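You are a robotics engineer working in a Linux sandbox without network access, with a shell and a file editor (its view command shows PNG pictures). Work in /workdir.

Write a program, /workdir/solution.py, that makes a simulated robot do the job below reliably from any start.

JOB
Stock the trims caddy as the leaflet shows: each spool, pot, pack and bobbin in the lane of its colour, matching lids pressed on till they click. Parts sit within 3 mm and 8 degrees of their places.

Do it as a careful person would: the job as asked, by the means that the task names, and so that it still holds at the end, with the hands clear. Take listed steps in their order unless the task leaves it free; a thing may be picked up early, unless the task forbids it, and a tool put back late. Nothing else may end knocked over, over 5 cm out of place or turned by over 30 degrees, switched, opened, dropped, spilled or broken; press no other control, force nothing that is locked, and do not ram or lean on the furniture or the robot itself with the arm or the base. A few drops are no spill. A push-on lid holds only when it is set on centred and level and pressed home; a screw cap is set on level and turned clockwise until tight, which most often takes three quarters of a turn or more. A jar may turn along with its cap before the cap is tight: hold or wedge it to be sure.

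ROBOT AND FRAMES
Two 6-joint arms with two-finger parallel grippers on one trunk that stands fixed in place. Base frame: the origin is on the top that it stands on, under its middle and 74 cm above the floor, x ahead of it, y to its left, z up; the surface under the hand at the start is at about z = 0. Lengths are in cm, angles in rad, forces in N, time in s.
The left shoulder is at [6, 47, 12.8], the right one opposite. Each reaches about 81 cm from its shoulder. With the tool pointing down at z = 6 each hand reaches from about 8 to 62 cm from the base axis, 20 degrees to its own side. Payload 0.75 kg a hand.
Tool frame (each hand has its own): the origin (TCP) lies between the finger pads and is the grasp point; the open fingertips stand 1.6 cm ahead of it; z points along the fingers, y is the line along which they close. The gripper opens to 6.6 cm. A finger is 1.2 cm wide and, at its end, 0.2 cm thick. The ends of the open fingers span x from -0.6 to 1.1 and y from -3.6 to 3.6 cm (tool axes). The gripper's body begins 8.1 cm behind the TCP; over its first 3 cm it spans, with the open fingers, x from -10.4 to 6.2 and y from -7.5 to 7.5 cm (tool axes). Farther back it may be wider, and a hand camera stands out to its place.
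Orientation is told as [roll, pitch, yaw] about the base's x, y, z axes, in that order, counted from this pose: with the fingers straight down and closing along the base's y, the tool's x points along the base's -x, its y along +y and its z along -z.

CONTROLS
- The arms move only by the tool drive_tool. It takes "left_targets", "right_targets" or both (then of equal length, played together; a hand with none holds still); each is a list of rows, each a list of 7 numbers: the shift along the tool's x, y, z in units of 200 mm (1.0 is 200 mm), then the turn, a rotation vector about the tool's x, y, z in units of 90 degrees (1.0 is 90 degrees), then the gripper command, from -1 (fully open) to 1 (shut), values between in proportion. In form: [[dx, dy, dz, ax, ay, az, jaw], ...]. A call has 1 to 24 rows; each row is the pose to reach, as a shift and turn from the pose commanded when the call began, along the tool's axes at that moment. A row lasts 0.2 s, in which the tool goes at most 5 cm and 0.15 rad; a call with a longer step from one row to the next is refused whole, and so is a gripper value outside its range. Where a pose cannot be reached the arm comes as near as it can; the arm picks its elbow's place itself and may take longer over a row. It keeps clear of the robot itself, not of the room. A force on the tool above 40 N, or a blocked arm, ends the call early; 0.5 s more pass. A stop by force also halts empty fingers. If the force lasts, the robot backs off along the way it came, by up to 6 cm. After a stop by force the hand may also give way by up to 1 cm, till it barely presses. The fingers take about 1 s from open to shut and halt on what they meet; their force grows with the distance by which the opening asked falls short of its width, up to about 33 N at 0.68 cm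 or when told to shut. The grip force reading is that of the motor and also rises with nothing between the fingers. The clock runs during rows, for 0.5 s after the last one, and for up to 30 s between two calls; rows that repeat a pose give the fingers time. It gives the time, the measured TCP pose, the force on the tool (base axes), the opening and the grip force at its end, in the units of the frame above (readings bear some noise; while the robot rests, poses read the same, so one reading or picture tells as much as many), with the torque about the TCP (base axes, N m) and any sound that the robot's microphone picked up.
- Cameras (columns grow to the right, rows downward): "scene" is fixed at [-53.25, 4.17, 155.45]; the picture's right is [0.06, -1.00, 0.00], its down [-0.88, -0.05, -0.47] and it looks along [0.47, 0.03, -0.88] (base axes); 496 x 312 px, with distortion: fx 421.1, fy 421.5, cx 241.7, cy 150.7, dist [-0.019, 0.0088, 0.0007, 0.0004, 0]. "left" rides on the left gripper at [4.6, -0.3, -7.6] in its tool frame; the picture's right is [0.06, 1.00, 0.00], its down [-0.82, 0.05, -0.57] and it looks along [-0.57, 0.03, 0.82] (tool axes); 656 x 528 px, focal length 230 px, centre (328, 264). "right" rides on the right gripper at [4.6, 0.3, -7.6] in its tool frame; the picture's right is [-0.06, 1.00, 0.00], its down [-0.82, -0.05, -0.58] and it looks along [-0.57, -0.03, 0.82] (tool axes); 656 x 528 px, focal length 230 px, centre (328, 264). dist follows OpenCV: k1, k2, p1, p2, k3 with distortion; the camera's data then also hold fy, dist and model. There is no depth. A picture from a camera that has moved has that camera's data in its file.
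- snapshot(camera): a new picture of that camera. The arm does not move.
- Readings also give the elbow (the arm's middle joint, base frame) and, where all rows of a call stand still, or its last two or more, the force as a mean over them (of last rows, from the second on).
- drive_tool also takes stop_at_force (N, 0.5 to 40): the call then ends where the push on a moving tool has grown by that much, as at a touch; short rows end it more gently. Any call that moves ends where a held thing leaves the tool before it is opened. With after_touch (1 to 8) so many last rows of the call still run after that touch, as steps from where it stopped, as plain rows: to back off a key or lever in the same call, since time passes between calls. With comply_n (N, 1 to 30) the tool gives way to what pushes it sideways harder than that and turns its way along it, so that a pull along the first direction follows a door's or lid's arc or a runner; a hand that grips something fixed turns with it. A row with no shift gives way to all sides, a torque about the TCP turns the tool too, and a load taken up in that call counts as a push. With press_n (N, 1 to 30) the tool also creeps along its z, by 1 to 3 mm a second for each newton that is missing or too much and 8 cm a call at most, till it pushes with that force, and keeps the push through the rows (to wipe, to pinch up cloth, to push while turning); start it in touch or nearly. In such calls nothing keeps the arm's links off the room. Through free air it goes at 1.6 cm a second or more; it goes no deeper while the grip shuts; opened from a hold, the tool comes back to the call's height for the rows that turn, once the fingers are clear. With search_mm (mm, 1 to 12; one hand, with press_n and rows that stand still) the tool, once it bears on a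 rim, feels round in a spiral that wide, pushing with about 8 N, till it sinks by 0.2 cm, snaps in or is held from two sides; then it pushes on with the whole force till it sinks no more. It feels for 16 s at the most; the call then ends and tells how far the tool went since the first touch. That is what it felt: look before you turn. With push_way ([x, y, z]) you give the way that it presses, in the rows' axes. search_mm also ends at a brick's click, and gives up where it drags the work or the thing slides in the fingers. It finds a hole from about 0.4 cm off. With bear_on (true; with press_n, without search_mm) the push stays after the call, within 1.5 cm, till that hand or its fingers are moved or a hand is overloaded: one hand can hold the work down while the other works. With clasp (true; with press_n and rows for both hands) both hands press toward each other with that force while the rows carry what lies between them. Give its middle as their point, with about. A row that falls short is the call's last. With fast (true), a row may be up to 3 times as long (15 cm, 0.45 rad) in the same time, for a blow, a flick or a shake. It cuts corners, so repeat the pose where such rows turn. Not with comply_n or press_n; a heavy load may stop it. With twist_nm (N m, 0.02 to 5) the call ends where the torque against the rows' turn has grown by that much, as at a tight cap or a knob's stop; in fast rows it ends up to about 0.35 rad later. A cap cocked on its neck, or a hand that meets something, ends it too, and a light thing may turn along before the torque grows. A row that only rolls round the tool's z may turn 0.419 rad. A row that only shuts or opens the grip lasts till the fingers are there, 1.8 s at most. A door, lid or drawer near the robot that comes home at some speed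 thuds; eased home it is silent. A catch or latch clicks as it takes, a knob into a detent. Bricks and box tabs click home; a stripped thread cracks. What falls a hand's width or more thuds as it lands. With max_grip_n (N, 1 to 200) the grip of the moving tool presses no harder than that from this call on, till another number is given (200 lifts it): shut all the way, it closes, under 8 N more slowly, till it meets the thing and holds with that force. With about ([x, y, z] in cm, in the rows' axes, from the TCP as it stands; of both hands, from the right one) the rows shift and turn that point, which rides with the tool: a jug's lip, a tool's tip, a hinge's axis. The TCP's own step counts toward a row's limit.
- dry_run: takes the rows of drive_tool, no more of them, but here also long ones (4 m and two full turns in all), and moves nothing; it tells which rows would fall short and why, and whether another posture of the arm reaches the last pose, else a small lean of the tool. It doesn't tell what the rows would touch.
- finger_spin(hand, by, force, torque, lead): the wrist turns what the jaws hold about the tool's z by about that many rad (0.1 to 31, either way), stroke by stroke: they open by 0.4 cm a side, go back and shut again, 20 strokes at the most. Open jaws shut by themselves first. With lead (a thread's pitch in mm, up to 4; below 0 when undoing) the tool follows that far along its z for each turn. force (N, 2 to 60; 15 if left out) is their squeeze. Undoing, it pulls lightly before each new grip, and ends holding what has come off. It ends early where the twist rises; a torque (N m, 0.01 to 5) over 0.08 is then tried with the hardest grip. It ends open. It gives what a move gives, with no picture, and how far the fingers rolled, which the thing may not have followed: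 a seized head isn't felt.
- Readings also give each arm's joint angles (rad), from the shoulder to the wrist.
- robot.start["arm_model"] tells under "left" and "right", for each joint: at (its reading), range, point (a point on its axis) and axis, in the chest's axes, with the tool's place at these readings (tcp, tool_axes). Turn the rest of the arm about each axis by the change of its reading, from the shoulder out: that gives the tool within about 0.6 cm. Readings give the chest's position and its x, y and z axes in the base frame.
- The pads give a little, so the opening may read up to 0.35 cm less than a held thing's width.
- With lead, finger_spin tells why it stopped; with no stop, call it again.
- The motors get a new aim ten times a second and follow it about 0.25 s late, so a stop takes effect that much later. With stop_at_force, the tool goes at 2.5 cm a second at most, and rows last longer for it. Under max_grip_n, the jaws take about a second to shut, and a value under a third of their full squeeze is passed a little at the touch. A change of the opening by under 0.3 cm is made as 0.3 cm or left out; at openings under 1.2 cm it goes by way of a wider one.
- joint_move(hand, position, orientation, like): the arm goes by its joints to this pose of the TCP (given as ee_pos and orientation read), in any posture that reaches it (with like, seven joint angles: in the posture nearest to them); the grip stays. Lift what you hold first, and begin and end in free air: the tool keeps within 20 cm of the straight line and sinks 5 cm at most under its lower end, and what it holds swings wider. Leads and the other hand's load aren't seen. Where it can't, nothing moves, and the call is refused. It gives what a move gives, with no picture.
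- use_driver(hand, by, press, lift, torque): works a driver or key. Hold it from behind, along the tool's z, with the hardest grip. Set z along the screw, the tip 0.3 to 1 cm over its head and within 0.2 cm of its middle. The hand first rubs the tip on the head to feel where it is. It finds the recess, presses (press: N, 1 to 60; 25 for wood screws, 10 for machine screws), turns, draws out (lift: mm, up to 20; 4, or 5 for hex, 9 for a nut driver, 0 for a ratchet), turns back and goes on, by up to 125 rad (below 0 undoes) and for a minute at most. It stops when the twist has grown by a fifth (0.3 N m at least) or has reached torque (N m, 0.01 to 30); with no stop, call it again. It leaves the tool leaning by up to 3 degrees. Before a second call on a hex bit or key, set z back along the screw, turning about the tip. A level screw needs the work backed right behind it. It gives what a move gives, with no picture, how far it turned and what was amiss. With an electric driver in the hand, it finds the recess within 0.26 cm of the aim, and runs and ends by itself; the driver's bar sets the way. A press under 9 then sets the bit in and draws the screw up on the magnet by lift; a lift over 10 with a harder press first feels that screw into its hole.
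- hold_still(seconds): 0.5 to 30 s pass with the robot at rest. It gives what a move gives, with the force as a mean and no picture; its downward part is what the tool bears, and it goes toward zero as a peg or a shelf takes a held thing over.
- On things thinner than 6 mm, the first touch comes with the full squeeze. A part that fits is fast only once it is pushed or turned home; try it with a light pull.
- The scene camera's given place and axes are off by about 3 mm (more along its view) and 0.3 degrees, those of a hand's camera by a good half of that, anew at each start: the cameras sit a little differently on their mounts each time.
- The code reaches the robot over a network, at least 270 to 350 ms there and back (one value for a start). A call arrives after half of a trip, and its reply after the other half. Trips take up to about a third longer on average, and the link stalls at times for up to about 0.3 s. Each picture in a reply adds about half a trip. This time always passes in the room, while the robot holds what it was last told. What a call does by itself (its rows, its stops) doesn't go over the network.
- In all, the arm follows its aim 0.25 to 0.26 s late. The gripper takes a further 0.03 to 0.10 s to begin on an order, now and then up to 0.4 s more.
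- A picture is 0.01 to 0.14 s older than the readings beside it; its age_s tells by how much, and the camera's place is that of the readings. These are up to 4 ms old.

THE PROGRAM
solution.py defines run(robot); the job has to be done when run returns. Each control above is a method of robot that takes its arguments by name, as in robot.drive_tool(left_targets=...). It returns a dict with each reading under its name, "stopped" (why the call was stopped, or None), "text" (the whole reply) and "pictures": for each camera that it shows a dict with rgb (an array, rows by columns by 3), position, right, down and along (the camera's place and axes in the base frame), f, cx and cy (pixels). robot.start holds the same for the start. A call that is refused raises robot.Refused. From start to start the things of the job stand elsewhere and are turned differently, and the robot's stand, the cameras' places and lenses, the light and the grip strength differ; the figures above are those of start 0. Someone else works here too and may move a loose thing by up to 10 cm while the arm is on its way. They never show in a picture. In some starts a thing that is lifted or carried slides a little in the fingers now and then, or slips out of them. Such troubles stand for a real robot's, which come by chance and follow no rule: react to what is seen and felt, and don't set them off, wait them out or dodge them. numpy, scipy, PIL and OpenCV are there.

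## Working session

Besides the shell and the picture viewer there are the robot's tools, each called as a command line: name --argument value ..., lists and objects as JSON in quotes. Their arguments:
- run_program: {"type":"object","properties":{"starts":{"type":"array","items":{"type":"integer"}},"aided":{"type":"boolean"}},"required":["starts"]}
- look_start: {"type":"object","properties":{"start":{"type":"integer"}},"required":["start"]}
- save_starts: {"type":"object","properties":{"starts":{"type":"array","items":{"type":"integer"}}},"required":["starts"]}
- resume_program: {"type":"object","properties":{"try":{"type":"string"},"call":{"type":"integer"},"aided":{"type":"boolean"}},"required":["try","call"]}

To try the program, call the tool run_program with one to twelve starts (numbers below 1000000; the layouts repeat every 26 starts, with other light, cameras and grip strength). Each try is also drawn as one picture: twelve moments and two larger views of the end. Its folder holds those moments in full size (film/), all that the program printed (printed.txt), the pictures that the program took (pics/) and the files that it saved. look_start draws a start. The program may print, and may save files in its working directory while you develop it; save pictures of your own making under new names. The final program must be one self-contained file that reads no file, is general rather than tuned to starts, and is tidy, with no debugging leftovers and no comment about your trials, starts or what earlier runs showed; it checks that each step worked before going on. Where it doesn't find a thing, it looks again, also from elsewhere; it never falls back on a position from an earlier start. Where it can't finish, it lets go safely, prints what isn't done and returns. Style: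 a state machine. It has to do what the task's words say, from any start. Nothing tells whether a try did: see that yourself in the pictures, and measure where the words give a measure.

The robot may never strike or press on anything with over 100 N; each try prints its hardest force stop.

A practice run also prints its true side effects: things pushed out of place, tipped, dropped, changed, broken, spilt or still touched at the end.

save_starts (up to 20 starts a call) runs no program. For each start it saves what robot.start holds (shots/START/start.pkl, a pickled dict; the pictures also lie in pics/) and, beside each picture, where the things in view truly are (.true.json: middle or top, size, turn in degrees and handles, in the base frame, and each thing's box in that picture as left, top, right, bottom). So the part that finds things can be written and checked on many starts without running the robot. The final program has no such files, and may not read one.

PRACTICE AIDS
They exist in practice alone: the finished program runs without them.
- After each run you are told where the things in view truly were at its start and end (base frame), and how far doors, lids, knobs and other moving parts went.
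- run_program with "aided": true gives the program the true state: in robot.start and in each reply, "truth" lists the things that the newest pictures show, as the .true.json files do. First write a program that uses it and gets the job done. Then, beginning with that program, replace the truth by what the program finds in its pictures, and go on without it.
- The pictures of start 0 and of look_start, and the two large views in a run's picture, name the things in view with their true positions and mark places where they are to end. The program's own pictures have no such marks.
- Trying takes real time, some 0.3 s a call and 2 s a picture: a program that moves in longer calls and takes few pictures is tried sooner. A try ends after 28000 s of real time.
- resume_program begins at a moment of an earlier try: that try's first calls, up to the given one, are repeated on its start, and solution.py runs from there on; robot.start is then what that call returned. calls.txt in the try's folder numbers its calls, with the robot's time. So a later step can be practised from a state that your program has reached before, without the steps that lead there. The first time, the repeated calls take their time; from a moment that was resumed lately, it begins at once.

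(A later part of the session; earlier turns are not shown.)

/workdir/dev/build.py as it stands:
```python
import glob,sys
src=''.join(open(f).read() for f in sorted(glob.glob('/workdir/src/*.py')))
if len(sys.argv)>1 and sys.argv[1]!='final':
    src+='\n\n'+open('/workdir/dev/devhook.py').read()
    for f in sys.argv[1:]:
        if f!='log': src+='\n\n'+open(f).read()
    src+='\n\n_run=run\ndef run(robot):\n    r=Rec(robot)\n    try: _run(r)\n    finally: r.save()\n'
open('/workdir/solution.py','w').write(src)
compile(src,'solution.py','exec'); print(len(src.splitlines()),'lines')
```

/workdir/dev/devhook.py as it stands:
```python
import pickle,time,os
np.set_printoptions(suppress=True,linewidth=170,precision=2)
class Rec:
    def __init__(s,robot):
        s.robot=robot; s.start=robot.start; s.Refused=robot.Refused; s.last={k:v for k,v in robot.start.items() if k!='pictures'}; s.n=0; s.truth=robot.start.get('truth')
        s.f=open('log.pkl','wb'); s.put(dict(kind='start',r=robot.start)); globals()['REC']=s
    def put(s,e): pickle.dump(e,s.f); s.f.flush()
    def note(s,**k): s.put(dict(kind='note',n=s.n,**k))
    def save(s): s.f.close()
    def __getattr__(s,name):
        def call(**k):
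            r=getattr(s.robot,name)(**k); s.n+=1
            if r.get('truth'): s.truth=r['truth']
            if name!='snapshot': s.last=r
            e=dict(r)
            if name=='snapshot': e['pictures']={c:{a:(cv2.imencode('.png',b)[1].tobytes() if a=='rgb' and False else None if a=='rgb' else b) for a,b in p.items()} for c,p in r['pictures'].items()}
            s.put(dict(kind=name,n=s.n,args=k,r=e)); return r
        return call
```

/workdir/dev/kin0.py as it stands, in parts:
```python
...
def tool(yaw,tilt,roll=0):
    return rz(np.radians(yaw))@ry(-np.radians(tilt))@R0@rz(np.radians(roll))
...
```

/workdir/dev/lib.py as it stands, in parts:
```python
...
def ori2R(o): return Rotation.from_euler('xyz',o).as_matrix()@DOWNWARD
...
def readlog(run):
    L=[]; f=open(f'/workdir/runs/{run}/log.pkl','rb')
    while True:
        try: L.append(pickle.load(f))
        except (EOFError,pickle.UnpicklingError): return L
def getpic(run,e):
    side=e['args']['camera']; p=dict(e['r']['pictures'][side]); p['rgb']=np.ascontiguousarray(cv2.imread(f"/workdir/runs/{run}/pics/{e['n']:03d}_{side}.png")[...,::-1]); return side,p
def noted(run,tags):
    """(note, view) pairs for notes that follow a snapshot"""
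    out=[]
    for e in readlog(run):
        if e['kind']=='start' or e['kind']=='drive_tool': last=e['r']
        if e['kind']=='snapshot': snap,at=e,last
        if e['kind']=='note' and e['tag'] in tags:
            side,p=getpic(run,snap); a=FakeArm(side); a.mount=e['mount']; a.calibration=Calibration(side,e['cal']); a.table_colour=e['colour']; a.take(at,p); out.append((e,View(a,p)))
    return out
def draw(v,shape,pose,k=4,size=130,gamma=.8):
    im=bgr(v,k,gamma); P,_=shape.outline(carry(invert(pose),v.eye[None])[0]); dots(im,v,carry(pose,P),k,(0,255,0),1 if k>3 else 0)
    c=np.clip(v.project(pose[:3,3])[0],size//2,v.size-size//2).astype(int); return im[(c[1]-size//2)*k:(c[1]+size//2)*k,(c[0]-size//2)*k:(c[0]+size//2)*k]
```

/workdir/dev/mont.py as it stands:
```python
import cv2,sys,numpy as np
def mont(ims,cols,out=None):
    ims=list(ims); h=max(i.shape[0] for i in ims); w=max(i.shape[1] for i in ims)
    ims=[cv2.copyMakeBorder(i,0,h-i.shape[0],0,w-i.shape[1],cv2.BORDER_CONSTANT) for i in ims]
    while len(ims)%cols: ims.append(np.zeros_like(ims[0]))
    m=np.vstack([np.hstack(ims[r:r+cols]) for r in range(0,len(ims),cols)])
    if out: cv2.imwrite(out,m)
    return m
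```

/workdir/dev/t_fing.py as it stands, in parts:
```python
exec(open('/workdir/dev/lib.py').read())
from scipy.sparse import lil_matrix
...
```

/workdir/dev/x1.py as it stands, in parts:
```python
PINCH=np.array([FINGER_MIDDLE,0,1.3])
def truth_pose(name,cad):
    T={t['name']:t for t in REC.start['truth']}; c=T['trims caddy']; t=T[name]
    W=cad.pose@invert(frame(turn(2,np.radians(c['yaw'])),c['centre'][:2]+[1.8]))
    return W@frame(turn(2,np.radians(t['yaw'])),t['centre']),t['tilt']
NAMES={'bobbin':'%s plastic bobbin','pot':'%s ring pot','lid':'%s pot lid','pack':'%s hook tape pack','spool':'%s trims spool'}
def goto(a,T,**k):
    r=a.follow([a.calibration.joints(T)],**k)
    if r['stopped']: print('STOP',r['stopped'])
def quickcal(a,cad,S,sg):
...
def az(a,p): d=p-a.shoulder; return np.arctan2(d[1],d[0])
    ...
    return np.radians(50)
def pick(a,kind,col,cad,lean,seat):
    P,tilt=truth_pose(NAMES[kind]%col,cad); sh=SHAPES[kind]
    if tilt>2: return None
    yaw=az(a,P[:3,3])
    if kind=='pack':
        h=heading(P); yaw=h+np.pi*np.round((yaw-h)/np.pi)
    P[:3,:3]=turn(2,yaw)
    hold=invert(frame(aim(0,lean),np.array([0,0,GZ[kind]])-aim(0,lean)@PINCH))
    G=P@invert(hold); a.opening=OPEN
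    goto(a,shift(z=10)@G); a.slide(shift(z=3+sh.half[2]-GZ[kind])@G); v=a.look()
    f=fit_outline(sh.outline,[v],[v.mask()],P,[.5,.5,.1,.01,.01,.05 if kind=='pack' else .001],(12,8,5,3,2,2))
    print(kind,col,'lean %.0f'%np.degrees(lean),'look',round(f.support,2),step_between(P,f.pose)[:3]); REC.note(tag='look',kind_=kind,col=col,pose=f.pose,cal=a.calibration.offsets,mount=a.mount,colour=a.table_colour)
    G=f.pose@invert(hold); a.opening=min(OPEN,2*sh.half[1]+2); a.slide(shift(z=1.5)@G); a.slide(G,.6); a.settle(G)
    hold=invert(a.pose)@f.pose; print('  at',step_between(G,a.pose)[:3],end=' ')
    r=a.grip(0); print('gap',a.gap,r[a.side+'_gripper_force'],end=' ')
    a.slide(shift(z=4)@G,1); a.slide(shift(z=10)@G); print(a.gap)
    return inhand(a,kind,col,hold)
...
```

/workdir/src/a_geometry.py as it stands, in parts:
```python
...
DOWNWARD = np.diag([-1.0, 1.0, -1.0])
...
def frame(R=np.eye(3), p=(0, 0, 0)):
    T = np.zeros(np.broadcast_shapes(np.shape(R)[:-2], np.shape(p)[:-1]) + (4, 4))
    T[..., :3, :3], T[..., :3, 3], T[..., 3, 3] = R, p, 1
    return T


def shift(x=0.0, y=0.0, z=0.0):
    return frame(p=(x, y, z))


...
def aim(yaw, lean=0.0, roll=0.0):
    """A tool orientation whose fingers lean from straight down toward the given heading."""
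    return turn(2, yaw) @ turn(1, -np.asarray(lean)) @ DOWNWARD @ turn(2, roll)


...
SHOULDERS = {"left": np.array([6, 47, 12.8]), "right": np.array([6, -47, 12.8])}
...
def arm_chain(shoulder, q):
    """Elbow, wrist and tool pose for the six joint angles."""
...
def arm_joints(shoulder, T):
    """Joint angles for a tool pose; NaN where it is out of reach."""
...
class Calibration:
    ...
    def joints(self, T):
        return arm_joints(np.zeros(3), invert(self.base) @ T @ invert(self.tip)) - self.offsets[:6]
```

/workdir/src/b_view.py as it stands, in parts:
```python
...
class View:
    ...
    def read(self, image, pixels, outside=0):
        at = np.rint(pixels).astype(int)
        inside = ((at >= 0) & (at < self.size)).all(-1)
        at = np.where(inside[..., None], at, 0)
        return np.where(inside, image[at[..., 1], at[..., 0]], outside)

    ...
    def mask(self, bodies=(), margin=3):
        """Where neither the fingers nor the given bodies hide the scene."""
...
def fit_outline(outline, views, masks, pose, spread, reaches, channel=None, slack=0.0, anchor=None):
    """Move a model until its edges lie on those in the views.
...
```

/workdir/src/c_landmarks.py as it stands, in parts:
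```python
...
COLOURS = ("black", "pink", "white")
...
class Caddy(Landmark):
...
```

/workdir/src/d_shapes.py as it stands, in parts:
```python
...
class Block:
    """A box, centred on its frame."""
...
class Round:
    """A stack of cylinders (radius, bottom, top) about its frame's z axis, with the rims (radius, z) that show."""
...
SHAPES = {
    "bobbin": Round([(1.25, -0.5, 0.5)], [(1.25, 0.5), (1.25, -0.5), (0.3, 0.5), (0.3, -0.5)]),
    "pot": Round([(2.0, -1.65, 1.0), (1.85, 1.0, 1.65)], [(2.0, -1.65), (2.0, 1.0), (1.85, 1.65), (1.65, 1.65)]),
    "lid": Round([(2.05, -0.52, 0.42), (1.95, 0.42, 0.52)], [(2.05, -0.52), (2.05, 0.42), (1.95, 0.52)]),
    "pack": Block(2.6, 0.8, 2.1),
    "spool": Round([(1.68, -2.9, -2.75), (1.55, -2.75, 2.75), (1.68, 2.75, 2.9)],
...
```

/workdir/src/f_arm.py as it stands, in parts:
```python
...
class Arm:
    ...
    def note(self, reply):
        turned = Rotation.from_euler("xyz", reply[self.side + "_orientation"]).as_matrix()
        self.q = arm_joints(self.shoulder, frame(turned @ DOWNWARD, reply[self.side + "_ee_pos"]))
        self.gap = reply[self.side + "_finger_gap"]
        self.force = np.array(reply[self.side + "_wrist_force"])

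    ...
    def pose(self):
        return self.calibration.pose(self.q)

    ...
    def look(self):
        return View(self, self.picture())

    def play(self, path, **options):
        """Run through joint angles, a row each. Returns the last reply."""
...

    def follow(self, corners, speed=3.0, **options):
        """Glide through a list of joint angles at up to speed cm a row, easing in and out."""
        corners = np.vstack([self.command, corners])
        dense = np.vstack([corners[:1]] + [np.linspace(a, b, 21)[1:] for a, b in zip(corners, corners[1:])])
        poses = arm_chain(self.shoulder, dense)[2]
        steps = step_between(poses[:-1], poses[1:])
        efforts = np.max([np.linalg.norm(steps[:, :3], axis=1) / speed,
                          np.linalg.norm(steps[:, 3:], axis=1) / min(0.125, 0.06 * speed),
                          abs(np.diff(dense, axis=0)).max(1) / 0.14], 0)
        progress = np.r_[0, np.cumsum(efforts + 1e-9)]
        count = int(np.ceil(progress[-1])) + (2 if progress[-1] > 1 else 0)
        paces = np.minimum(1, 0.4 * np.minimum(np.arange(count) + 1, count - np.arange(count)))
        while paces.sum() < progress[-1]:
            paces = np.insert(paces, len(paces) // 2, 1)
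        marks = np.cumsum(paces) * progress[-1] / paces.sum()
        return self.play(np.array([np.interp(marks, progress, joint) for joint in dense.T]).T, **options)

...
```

View /workdir/v/a.png

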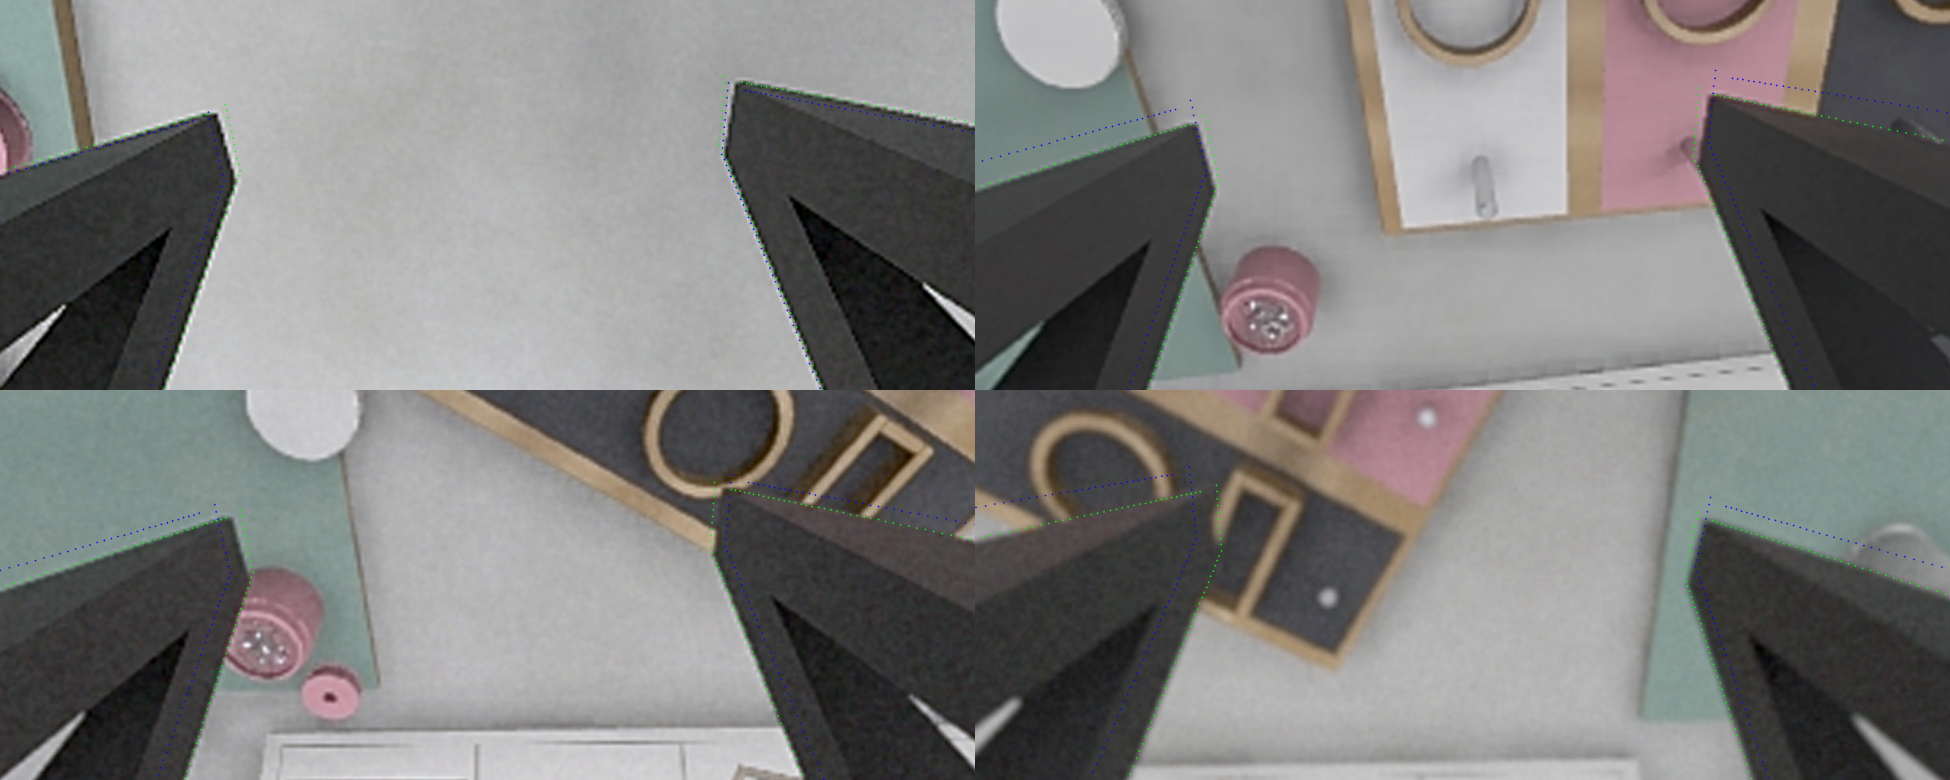

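```bash
cd /workdir && ls runs/011_start13/pics | grep png | tr '\n' ' '; ls runs/011_start2/pics | grep png | tr '\n' ' '; python - <<'E'
p='dev/devhook.py'; s=open(p).read()
s=s.replace("(cv2.imencode('.png',b)[1].tobytes() if a=='rgb' and False else None if a=='rgb' else b)","(cv2.imencode('.png',b)[1].tobytes() if a=='rgb' else b)")
open(p,'w').write(s)
p='dev/lib.py'; s=open(p).read()
s=s.replace("""p['rgb']=np.ascontiguousarray(cv2.imread(f"/workdir/runs/{run}/pics/{e['n']:03d}_{side}.png")[...,::-1]); return side,p""","""
    if p['rgb'] is None:
        im=cv2.imread(f"/workdir/runs/{run}/pics/{e['n']:03d}_{side}.png"); p['rgb']=None if im is None else np.ascontiguousarray(im[...,::-1])
    else: p['rgb']=cv2.imdecode(np.frombuffer(p['rgb'],np.uint8),1)
    return side,p""")
s=s.replace("side,p=getpic(run,snap); a=","side,p=getpic(run,snap)\n            if p['rgb'] is None: continue\n            a=")
open(p,'w').write(s)
E
python - <<'E' 2>/dev/null
exec(open('/workdir/dev/lib.py').read())
N=noted('011_start2',('hand','look'))+noted('011_start13',('hand','look')); print([(e['tag'],e['kind_'],e['col']) for e,v in N])
mont([draw(v,SHAPES[e['kind_']],v.tool@e['hold'] if 'hold' in e else e['pose'],3,160) for e,v in N[:4]+N[-18:-10]],4,'/workdir/v/a.png')
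E
```

```text
000_left.png 000_right.png 000_scene.png 003_right.png 006_right.png 008_right.png 011_right.png 014_right.png 017_right.png 019_right.png 023_right.png 031_right.png 035_right.png 042_right.png 047_right.png 053_right.png 066_right.png 070_right.png 078_right.png 083_right.png 088_right.png 100_right.png 103_right.png 112_right.png 116_right.png 121_right.png 133_right.png 136_right.png 144_right.png 149_right.png 153_right.png 165_right.png 168_right.png 176_right.png 184_right.png 188_right.png 196_right.png 200_right.png 207_right.png 215_right.png 219_left.png 222_left.png 224_left.png 226_left.png 228_left.png 231_left.png 233_left.png 236_left.png 242_left.png 246_left.png 253_left.png 258_left.png 262_left.png 273_left.png 276_left.png 284_left.png 288_left.png 292_left.png 303_left.png 306_left.png 313_left.png 317_left.png 321_left.png 332_left.png 335_left.png 344_left.png 348_left.png 000_left.png 000_right.png 000_scene.png 004_right.png 006_right.png 009_right.png 011_right.png 014_right.png 016_right.png 019_right.png 023_right.png 036_right.png 040_right.png 047_right.png 053_right.png [('hand', 'pot', 'pink'), ('hand', 'pot', 'pink'), ('hand', 'pot', 'white'), ('hand', 'lid', 'pink'), ('hand', 'lid', 'white'), ('look', 'pack', 'black'), ('hand', 'pack', 'black')]
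```

View /workdir/v/a.png

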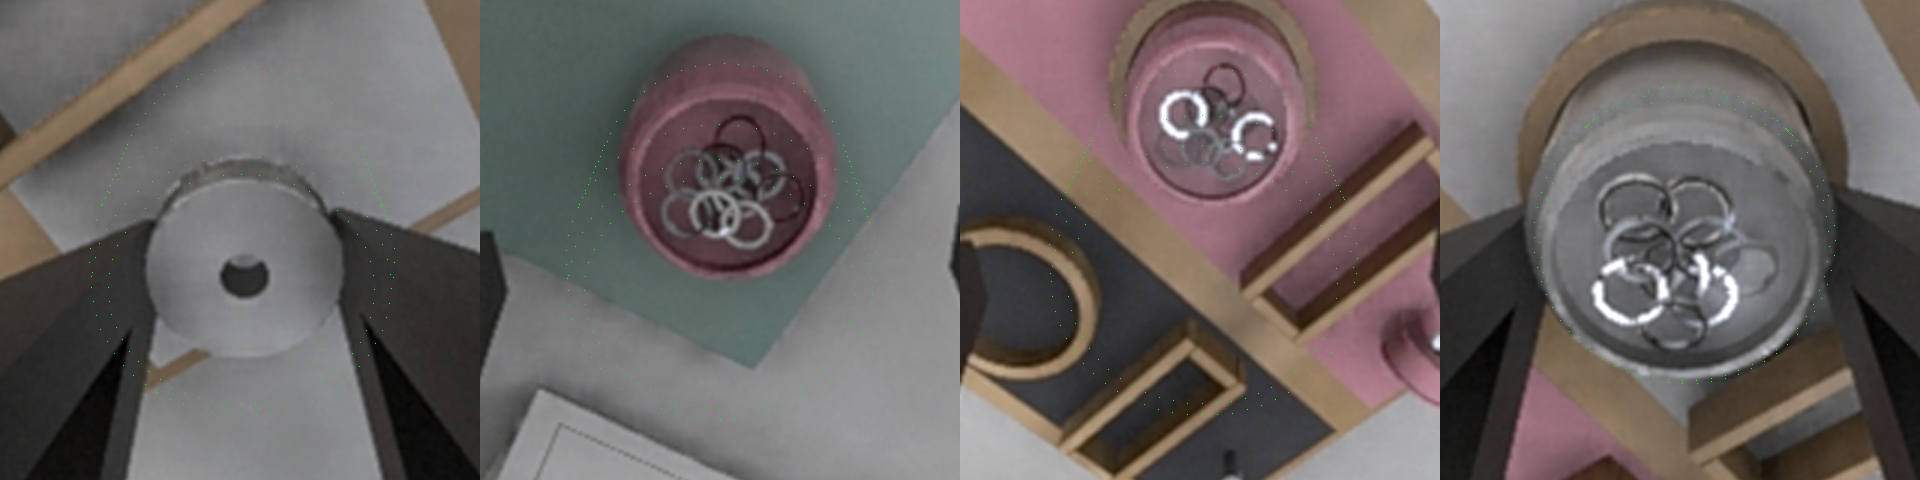

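```bash
cd /workdir && python - <<'E' 2>/dev/null
exec(open('/workdir/dev/lib.py').read())
for run in('011_start2','011_start13'):
    L=readlog(run); F=sorted(f for f in glob.glob(f'/workdir/runs/{run}/pics/*.png') if '000_' not in f); S=[e for e in L if e['kind']=='snapshot']; print(len(F),len(S))
    for e,f in zip(S,F): e['r']['pictures'][e['args']['camera']]['rgb']=cv2.imencode('.png',cv2.imread(f)[...,::-1])[1].tobytes()
    with open(f'/workdir/runs/{run}/log.pkl','wb') as o:
        for e in L: pickle.dump(e,o)
N=noted('011_start2',('hand','look'))+noted('011_start13',('hand','look')); print([(i,e['tag'],e['kind_'],e['col']) for i,(e,v) in enumerate(N)])
mont([draw(v,SHAPES[e['kind_']],v.tool@e['hold'] if 'hold' in e else e['pose'],4,120) for e,v in [N[i] for i in(0,1,2,5,9,10,13,21,22,29,36,37)]],4,'/workdir/v/a.png')
E
```

```text
12 12
64 64
[(0, 'look', 'bobbin', 'pink'), (1, 'hand', 'bobbin', 'pink'), (2, 'hand', 'bobbin', 'pink'), (3, 'hand', 'bobbin', 'pink'), (4, 'look', 'bobbin', 'pink'), (5, 'hand', 'bobbin', 'pink'), (6, 'hand', 'bobbin', 'pink'), (7, 'hand', 'bobbin', 'pink'), (8, 'look', 'bobbin', 'white'), (9, 'hand', 'bobbin', 'white'), (10, 'hand', 'bobbin', 'white'), (11, 'hand', 'bobbin', 'white'), (12, 'look', 'pot', 'pink'), (13, 'hand', 'pot', 'pink'), (14, 'hand', 'pot', 'pink'), (15, 'hand', 'pot', 'pink'), (16, 'look', 'pot', 'white'), (17, 'hand', 'pot', 'white'), (18, 'hand', 'pot', 'white'), (19, 'hand', 'pot', 'white'), (20, 'look', 'lid', 'pink'), (21, 'hand', 'lid', 'pink'), (22, 'hand', 'lid', 'pink'), (23, 'hand', 'lid', 'pink'), (24, 'look', 'lid', 'white'), (25, 'hand', 'lid', 'white'), (26, 'hand', 'lid', 'white'), (27, 'hand', 'lid', 'white'), (28, 'look', 'pack', 'pink'), (29, 'hand', 'pack', 'pink'), (30, 'hand', 'pack', 'pink'),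 (31, 'hand', 'pack', 'pink'), (32, 'look', 'pack', 'black'), (33, 'hand', 'pack', 'black'), (34, 'hand', 'pack', 'black'), (35, 'hand', 'pack', 'black'), (36, 'look', 'spool', 'pink'), (37, 'hand', 'spool', 'pink'), (38, 'hand', 'spool', 'pink'), (39, 'hand', 'spool', 'pink'), (40, 'look', 'spool', 'black'), (41, 'hand', 'spool', 'black'), (42, 'hand', 'spool', 'black'), (43, 'hand', 'spool', 'black')]
```

View /workdir/v/a.png

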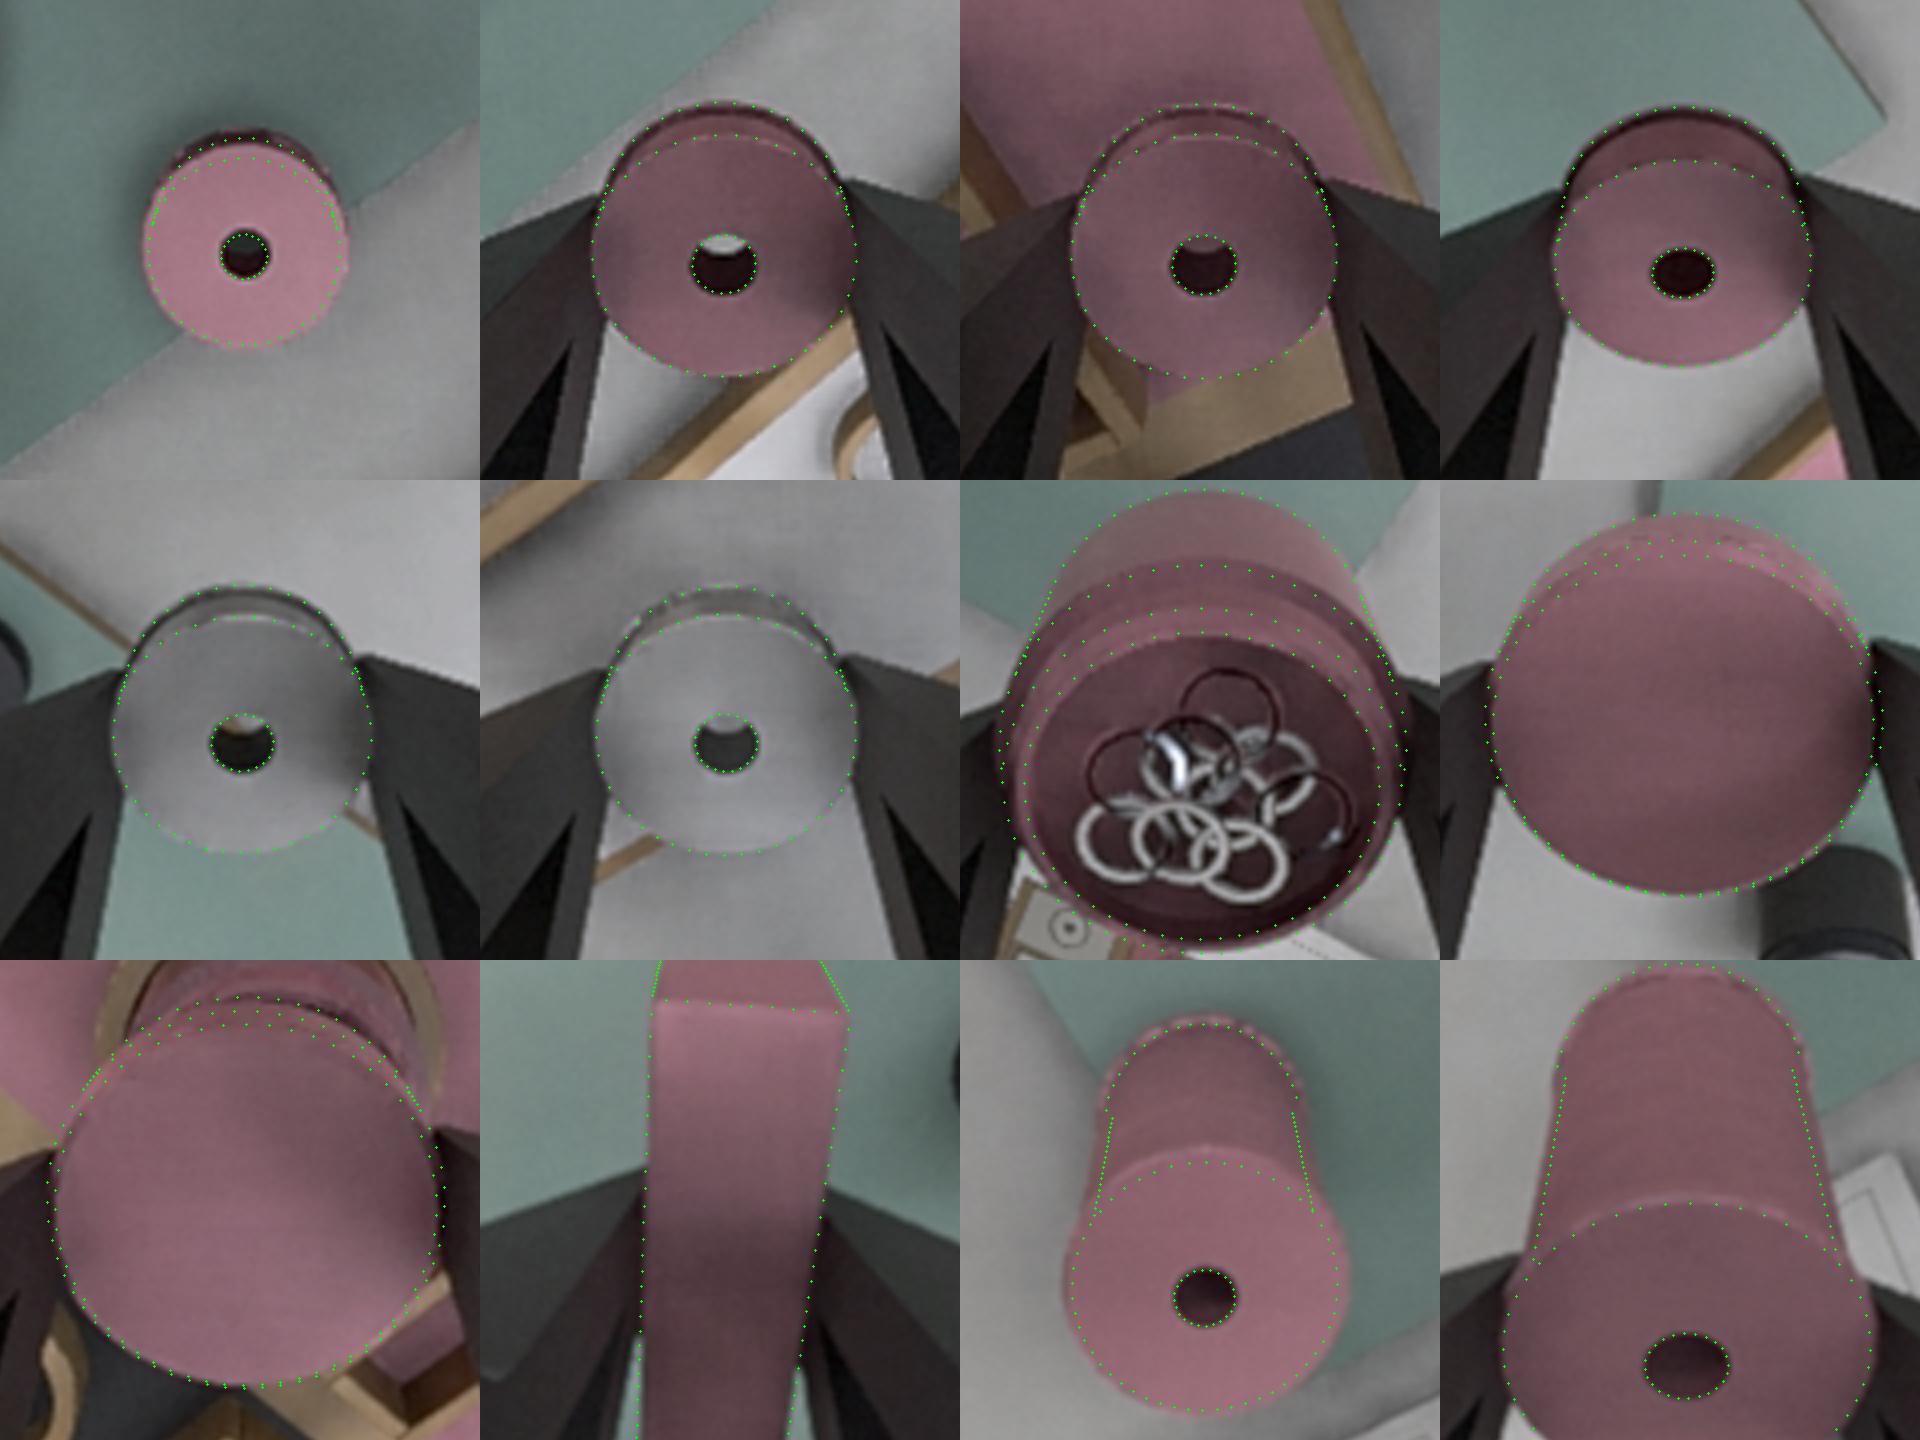

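```bash
cd /workdir && python - <<'E'
p='src/f_arm.py'; s=open(p).read()
s=s.replace('''    def follow(self''','''    def anchor(self):
        """Make the commanded pose known exactly, by sending the arm to where it is."""
        T = arm_chain(self.shoulder, self.q)[2]
        self.command = self.q
        angles = Rotation.from_matrix(T[:3, :3] @ DOWNWARD).as_euler("xyz")
        self.note(self.robot.joint_move(hand=self.side, position=T[:3, 3].tolist(), orientation=angles.tolist()))

    def follow(self''')
open(p,'w').write(s)
s=open('dev/x1.py').read()
open('dev/x0.py','w').write(s[:s.index('def pick(')].replace("c=T['trims caddy']; t=T[name]","c=T['trims caddy']; t=T.get(name,dict(yaw=0,centre=[0,0,0],tilt=99))"))
E
cat > dev/x2.py <<'E'
def run(robot):
    A={s:Arm(robot,s) for s in SHOULDERS}; cad=Caddy(); S=[]
    for a in A.values():
        q=a.q; a.anchor(); print((a.q-q)*1000)
    goto(A['left'],frame(aim(0),(30,38,24)))
    for s,sg,kinds in(('right',-1,('bobbin','pot','lid')),('left',1,('pack','spool'))):
        a=A[s]; quickcal(a,cad,S,sg)
        for kind in kinds:
            for col in COLOURS:
                P,tilt=truth_pose(NAMES[kind]%col,cad)
                if tilt>2 or P[0,3]>45: continue
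                top=P[:3,3]+[0,0,SHAPES[kind].half[2]+(1.5 if kind in('pack','spool') else 2.6)]; y0=az(a,top)
                for dy,lean in((-1.3,0),(0,0),(1.3,0),(.6,.3),(-.6,.3),(2.4,0)):
                    R=aim(y0+dy,lean); T=frame(R,top-R@PINCH)
                    if not np.isfinite(a.calibration.joints(T)).all(): continue
                    if dy==-1.3: goto(a,shift(z=8)@T)
                    goto(a,T); a.look(); REC.note(tag='look',kind_=kind,col=col,pose=P,cal=a.calibration.offsets,mount=a.mount,colour=a.table_colour)
                goto(a,shift(z=8)@a.pose)
        if s=='right':
            goto(a,frame(aim(1.1,.1),(25,0,12))); q0=a.command.copy(); REC.note(tag='stairs')
            for d in list(range(0,40,2))+list(range(40,-1,-2))+list(range(0,61,5))+list(range(60,-1,-5)): a.play([q0+d/1000*np.array([1,1,-1,1,1,1])])
            REC.note(tag='stairs_end',q0=q0)
        goto(a,frame(aim(0),(30,38*sg,24)))
E
python dev/build.py dev/x0.py dev/x2.py
```

```text
806 lines
```

run_program --starts '[2,13]' --aided true

```text
start 2: the program ran to its end; ended at 561 s after 291 calls; force stops 0; side effects: none; picture: runs/012_start2/film.png
truly, at the start (base frame, cm): trims caddy middle [27.4, 1.6, 2.9], turned -80.0 degrees; black trims spool middle [43.2, 32.5, 3.7], turned -158.0 degrees; black ring pot middle [47.7, -34.2, 2.5], turned -56.0 degrees; black hook tape pack middle [37.3, 35.8, 2.9], turned -72.0 degrees; black plastic bobbin middle [13.8, -27.6, 0.5], turned 54.0 degrees; pink trims spool middle [38.7, 19.7, 3.7], turned -78.0 degrees; pink ring pot middle [44.0, -20.8, 2.5], turned 90.0 degrees; pink hook tape pack middle [24.3, 26.6, 2.9], turned 67.0 degrees; pink plastic bobbin middle [27.3, -17.7, 1.3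], turned -133.0 degrees; white trims spool middle [47.8, 22.7, 3.7], turned 35.0 degrees; white ring pot middle [29.7, -23.1, 2.5], turned 9.0 degrees; white hook tape pack middle [27.6, 37.8, 2.9], turned -121.0 degrees; black pot lid middle [35.5, -28.0, 1.3], turned 90.0 degrees; pink pot lid middle [32.0, -35.2, 1.3], turned -162.0 degrees; white pot lid middle [38.1, -17.5, 1.3], turned -79.0 degrees; pot board middle [35.5, -28.0, 0.4], turned -90.0 degrees
truly, at the end (base frame, cm): trims caddy middle [27.4, 1.6, 2.9], turned -80.0 degrees; black trims spool middle [43.2, 32.5, 3.7], turned -158.0 degrees; black ring pot middle [47.7, -34.2, 2.5], turned -56.0 degrees; black hook tape pack middle [37.3, 35.8, 2.9], turned -72.0 degrees; black plastic bobbin middle [13.8, -27.6, 0.5], turned 54.0 degrees; pink trims spool middle [38.7, 19.7, 3.7], turned -78.0 degrees; pink hook tape pack middle [24.3, 26.6, 2.9], turned 67.0 degrees; pink plastic bobbin middle [27.3, -17.7, 1.3], turned -133.0 degrees; white trims spool middle [47.8, 22.7, 3.7], turned 35.0 degrees; white ring pot middle [29.3, -23.6, 2.5], turned 9.0 degrees; white hook tape pack middle [27.6, 37.8, 2.9], turned -121.0 degrees; black pot lid middle [35.5, -28.0, 1.3], turned 90.0 degrees; pink pot lid middle [32.0, -35.2, 1.3], turned -162.0 degrees; white pot lid middle [38.1, -17.5, 1.3], turned -79.0 degrees; spool board middle [35.5, 29.5, 0.4], turned -90.0 degrees; pot board middle [35.5, -28.0, 0.4], turned -90.0 degrees
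[-0.15  4.03  8.5  -1.28 -2.7  -0.28]
[-0.32  4.22 -0.38  1.12  0.49 -0.34]

start 13: the program ran to its end; ended at 563 s after 291 calls; force stops 1, the hardest at 47 N; side effects: none; picture: runs/012_start13/film.png
truly, at the start (base frame, cm): trims caddy middle [24.7, 0.2, 2.9], turned -159.0 degrees; black trims spool middle [34.3, 34.6, 3.7], turned 43.0 degrees; black hook tape pack middle [47.7, 29.9, 2.9], turned 66.0 degrees; black plastic bobbin middle [23.8, -38.1, 1.3], turned 48.0 degrees; pink trims spool middle [43.6, 19.5, 3.7], turned -84.0 degrees; pink ring pot middle [42.6, -20.3, 2.5], turned 93.0 degrees; pink hook tape pack middle [31.2, 27.6, 2.9], turned -11.0 degrees; pink plastic bobbin middle [21.6, -24.3, 1.3], turned 170.0 degrees; white trims spool middle [48.0, 36.4, 3.7], turned -114.0 degrees; white ring pot middle [39.8, -27.0, 2.5], turned 3.0 degrees; white hook tape pack middle [28.3, 36.4, 2.9], turned -85.0 degrees; white plastic bobbin middle [17.3, -36.3, 0.5], turned 105.0 degrees; black pot lid middle [33.6, -28.8, 1.3], turned 47.0 degrees; pink pot lid middle [39.2, -38.3, 1.3], turned -98.0 degrees; white pot lid middle [33.1, -21.4, 1.3], turned -19.0 degrees; pot board middle [34.5, -27.9, 0.4], turned -87.0 degrees
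truly, at the end (base frame, cm): trims caddy middle [24.7, 0.2, 2.9], turned -159.0 degrees; black trims spool middle [34.3, 34.6, 3.7], turned 43.0 degrees; black ring pot middle [49.4, -32.2, 2.2], turned -70.0 degrees; black hook tape pack middle [47.7, 29.9, 2.9], turned 66.0 degrees; black plastic bobbin middle [23.8, -38.1, 1.3], turned 48.0 degrees; pink trims spool middle [43.6, 19.5, 3.7], turned -84.0 degrees; pink ring pot middle [42.6, -20.3, 2.5], turned 93.0 degrees; pink hook tape pack middle [31.2, 27.6, 2.9], turned -11.0 degrees; pink plastic bobbin middle [21.6, -24.3, 1.3], turned 170.0 degrees; white trims spool middle [48.0, 36.4, 3.7], turned -114.0 degrees; white ring pot middle [39.8, -27.0, 2.5], turned 3.0 degrees; white hook tape pack middle [28.3, 36.4, 2.9], turned -85.0 degrees; white plastic bobbin middle [17.3, -36.3, 0.5], turned 105.0 degrees; black pot lid middle [33.6, -28.8, 1.3], turned 47.0 degrees; pink pot lid middle [39.2, -38.3, 1.3], turned -98.0 degrees; white pot lid middle [33.1, -21.4, 1.3], turned -19.0 degrees
[-0.01  6.26 -1.14 -0.19  2.69  1.05]
[ 0.95  4.59  0.76 -1.35  1.22  1.83]
STOP stopped in row 5 (right hand): the force on the tool passed its limit at 47 N (the readings are from after the stop); the commanded pose is now the measured one
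```

```bash
cd /workdir && cat > dev/t_stairs.py <<'E'
exec(open('/workdir/dev/lib.py').read())
for run in('012_start2','012_start13'):
    L=readlog(run); i0=[i for i,e in enumerate(L) if e.get('tag')=='stairs'][0]; i1=[i for i,e in enumerate(L) if e.get('tag')=='stairs_end'][0]; q0=L[i1]['q0']
    D=list(range(0,40,2))+list(range(40,-1,-2))+list(range(0,61,5))+list(range(60,-1,-5))
    Q=np.array([arm_joints(SHOULDERS['right'],frame(ori2R(e['r']['right_orientation']),e['r']['right_ee_pos'])) for e in L[i0+1:i1]])
    lag=(Q-q0)*1000*np.array([1,1,-1,1,1,1])-np.array(D)[:,None]; print(q0)
    print('cmd',' '.join('%3d'%d for d in D))
    for j in range(6): print('q%d '%j,' '.join('%3.0f'%x for x in lag[:,j]))
E
python dev/t_stairs.py
cat > dev/t_dims.py <<'E'
exec(open('/workdir/dev/lib.py').read())
from collections import defaultdict
G=defaultdict(list)
for run in('012_start2','012_start13'):
    for e,v in noted(run,('look',)): G[e['kind_'],e['col'],run].append((e,v))
def mk(kind,x):
    if kind=='bobbin': R,h,r=x; return Round([(R,-h,h)],[(R,h),(R,-h),(r,h),(r,-h)])
    if kind=='spool': R,h,r,t=x; return Round([(R,-h,-h+.15),(t,-h+.15,h-.15),(R,h-.15,h)],[(R,h),(R,-h),(r,h),(r,-h)])
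    if kind=='pot': R,h,n,s,i=x; return Round([(R,-h,s),(n,s,h)],[(R,-h),(R,s),(n,h),(i,h)])
    if kind=='lid': R,h,n,s=x; return Round([(R,-h,s),(n,s,h)],[(R,-h),(R,s),(n,h)])
    return Block(*x)
X0=dict(bobbin=[1.3,.5,.31],spool=[1.75,2.9,.4,1.62],pot=[2.0,1.65,1.85,1.0,1.65],lid=[2.05,.52,1.95,.42],pack=[2.6,.8,2.1])
from scipy.optimize import minimize
if __name__=='__main__':
  out=[]
  for (kind,col,run),ev in G.items():
    if len(ev)<4: continue
    V=[v for e,v in ev]; M=[v.mask() for v in V]; x=np.array(X0[kind]); P=ev[0][0]['pose']; sp=[.5,.5,.3,.002,.002,.05 if kind=='pack' else 1e-4]
    f=fit_outline(mk(kind,x).outline,V,M,P,sp,(12,8,5,3,2,2),slack=.04); s0=f.support
    for it in range(3):
        for j in range(len(x)):
            ds=np.array([-.04,-.02,0,.02,.04])*(2 if kind in('pot','lid') and j==3 else 1); sc=[]
            for d in ds:
                y=x.copy(); y[j]+=d
                sc.append(fit_outline(mk(kind,y).outline,V,M,f.pose,sp,(2,2),slack=.04).support)
            c=np.polyfit(ds,sc,2); x[j]+=np.clip(-c[1]/2/c[0],ds[0],ds[-1]) if c[0]<0 else ds[np.argmax(sc)]
        f=fit_outline(mk(kind,x).outline,V,M,f.pose,sp,(2,2),slack=.04)
    print(kind,col,run[-2:],len(V),x.round(3).tolist(),'top %.2f'%(f.pose[2,3]+mk(kind,x).half[2]),'%.2f %.2f'%(s0,f.support))
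    if run.endswith('13') and kind!='pack': out.append(draw(V[3],mk(kind,x),f.pose,4,120))
  mont(out[:12],4,'/workdir/v/a.png')
E
python dev/t_dims.py
```

```text
[ 1.19  0.49  1.25 -0.05  1.27  0.14]
cmd   0   2   4   6   8  10  12  14  16  18  20  22  24  26  28  30  32  34  36  38  40  38  36  34  32  30  28  26  24  22  20  18  16  14  12  10   8   6   4   2   0   0   5  10  15  20  25  30  35  40  45  50  55  60  60  55  50  45  40  35  30  25  20  15  10   5   0
q0   -5  -3  -3  -5  -5  -3  -4  -5  -6  -5  -5  -6  -5  -4  -6  -4  -3  -4  -3  -4  -3  -1   1   2  -0   1   0  -1   1  -1   1   0  -1   1   3   1   2   1   2   2   4   3  -2  -2  -2  -4  -4  -2  -3  -2  -4  -5  -6  -4  -5   0  -1   0   0   0   0  -1  -2   0   0   3   2
q1   12  11  10   7   8   7   4   6   5   3   4   3   8   8   5   4   3  11   9   8   7   9  10  13  15  18  19  21  23  26  26  28  30  33  33  34  32  35  36  35  35  35  29  24  19  15  12   8   8   9   6   9   5   9  10  16  21  25  29  34  37  36  36  38  38  35  40
q2   -9  -9 -10 -13 -13 -14 -16 -17 -17 -17 -16 -20 -12 -10 -13 -14 -16  -8  -8 -10 -11 -12 -10  -7  -5  -4  -3  -2  -4  -3  -5  -2   0   1   1   1  -8  -3  -2  -1  -2  -2  -7 -11 -14 -13  -8 -10 -14 -12 -17 -12 -16 -12 -10  -3  -1   1   3   5  -1  -0  -1   6   4  -1   5
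q3    3   1  -1   1  -1  -3  -3  -2  -1  -4  -2  -2  -1  -0  -1  -3  -5  -3  -1  -4  -5  -3  -1   1   4   3   6   6   6   8   6   6   8   0   2   4   5   7   7   6   1   1  -4  -3  -5   1  -0  -3   2  -2  -4  -1  -1  -4   1   5   5   2   2   3   3   7  10   5   8   4   1
q4    3   3   1  -1  -2  -4  -6  -3  -4  -5  -4  -7   3   2  -2  -3  -6   7   5   4   0   1   3   5   8   0   3   4  -0  -1  -0   3   5   5   5   5  -2   1   4   3   3   3  -2  -1  -4  -1   3  -0  -3  -0  -5  -1  -6   1   2   6   2   5   6   8   2   3   2   9   8   0   7
q5   -4  -2  -2  -4  -5  -3  -3  -6  -8  -8  -7  -9  -8  -8  -8  -7  -7  -6  -9  -7  -0   2   4   5   3  -4  -5  -5  -4  -3  -3  -0  -1  -0   1   2   3   2   4   4   5   5  -0  -2  -3  -8  -9  -6  -6  -6  -7  -3  -6  -5  -5   1   3   2   4   3   4  -4  -2   1   1   5   6
[ 1.19  0.48  1.26 -0.07  1.28  0.04]
cmd   0   2   4   6   8  10  12  14  16  18  20  22  24  26  28  30  32  34  36  38  40  38  36  34  32  30  28  26  24  22  20  18  16  14  12  10   8   6   4   2   0   0   5  10  15  20  25  30  35  40  45  50  55  60  60  55  50  45  40  35  30  25  20  15  10   5   0
q0    1  -1   2  -1  -1  -0   1  -1   1  -1  -1  -2  -1   0  -2  -4  -1  -1   0  -2  -2   1   3   1   3   4   2   1   2   3   6   2   1   3   5   3   5   4   2   4   6   5   1  -1  -2   3   1  -0   1   3   2  -2  -1  -1  -1   3   4   3   5   5   6   4   2   3   4   2   5
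q1   -6  -9  -7 -10 -11 -12 -13  -9  -8  -9 -11 -10  -8  -9  -7  -6  -5  -5  -7  -9 -10  -9  -5  -4  -2   0   3   4   7   7  11  13  14  15  17  17  18  19  19  21  19  19  13   8   3  -3  -7  -8 -10 -12 -12 -12  -9 -11 -11  -6   0   5  11  14  18  21  22  22  21  21  23
q2   -7 -10  -8 -12 -14 -15 -19 -13 -10 -11 -14 -14 -11 -13 -10 -10  -9  -9  -9 -12 -13 -12  -7  -6  -4  -3  -6  -7  -4  -5  -1   2   2   4  -3  -3  -4  -5  -5  -3  -5  -4 -10 -12 -16 -19 -13 -17 -17 -19 -17 -19 -11 -15 -15 -10  -1   2   1   4   5   2   5   4   1   0   2
q3   -8 -10 -13 -10 -13 -15 -15 -14 -14 -13 -15 -13 -15 -17  -7  -9 -11 -13 -13 -12 -14 -12 -10  -8 -10  -8  -7  -5  -2 -10 -11  -8  -6  -6 -13  -9  -9  -7  -5  -9  -6  -8 -11 -11 -10 -17 -17 -17 -15 -17 -15 -10 -13 -15 -15 -10  -7  -7  -9  -8 -10  -6  -9  -5  -9  -4  -6
q4    2  -2  -2  -5  -6  -8 -13  -6  -6  -8 -11  -9  -8 -10  -5  -6  -5  -4  -6  -8 -10  -8  -3  -2   0   2  -6  -7  -3  -3  -1   1   3   4  -2  -2  -5  -5  -4  -1  -5  -3  -9  -7 -11 -12  -5 -10 -12 -10  -8 -10  -4  -8  -9  -4   6   1   3   6   6   0   5   5   1  -2   1
q5   -5  -4  -4  -1   1   3   4   2   4   0   1   0  -0   1  -3  -5  -5  -4  -2  -5  -4  -4  -0  -2  -1  -0   0  -0  -1   0   5   2   1   3   6   5   6   8   5   7   9   9   4   0  -3   2  -2   4   2   4   3  -0   1  -2  -2   4   5   8   4   4   6   6   6   5   2   1   3
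bobbin black t2 6 [1.349, 0.475, 0.333] top 0.95 0.71 0.91
bobbin pink t2 6 [1.352, 0.437, 0.327] top 1.83 0.63 0.81
pot pink t2 6 [2.018, 1.647, 1.8, 1.036, 1.596] top 4.09 0.55 0.66
pot white t2 6 [1.988, 1.53, 1.832, 0.955, 1.558] top 3.79 0.25 0.28
lid black t2 6 [2.061, 0.519, 1.975, 0.383] top 1.92 0.71 0.74
lid pink t2 6 [2.061, 0.523, 1.97, 0.362] top 1.95 0.69 0.72
lid white t2 6 [2.061, 0.515, 1.969, 0.365] top 1.98 0.69 0.72
pack black t2 6 [2.605, 0.792, 2.089] top 4.93 0.81 0.82
pack pink t2 6 [2.611, 0.787, 2.106] top 5.01 0.68 0.69
pack white t2 6 [2.607, 0.801, 2.075] top 4.98 0.74 0.75
spool black t2 6 [1.784, 2.831, 0.411, 1.715] top 6.66 0.60 0.83
spool pink t2 6 [1.793, 2.78, 0.409, 1.723] top 6.67 0.50 0.72
bobbin black 13 6 [1.335, 0.454, 0.326] top 1.92 0.77 0.86
bobbin pink 13 6 [1.336, 0.458, 0.316] top 1.93 0.74 0.83
bobbin white 13 6 [1.336, 0.473, 0.309] top 1.13 0.77 0.84
pot pink 13 6 [1.999, 1.637, 1.794, 0.988, 1.581] top 4.18 0.51 0.59
pot white 13 6 [2.01, 1.569, 1.793, 0.987, 1.6] top 4.12 0.58 0.68
lid black 13 6 [2.039, 0.511, 1.961, 0.377] top 2.03 0.70 0.74
lid pink 13 6 [2.043, 0.524, 1.954, 0.362] top 2.08 0.66 0.69
lid white 13 6 [2.044, 0.517, 1.961, 0.354] top 2.08 0.71 0.74
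pack pink 13 6 [2.592, 0.79, 2.069] top 5.06 0.64 0.65
pack white 13 6 [2.601, 0.784, 2.088] top 5.09 0.64 0.66
spool black 13 6 [1.781, 2.823, 0.406, 1.711] top 6.71 0.60 0.83
spool pink 13 6 [1.786, 2.78, 0.398, 1.718] top 6.72 0.48 0.65
```

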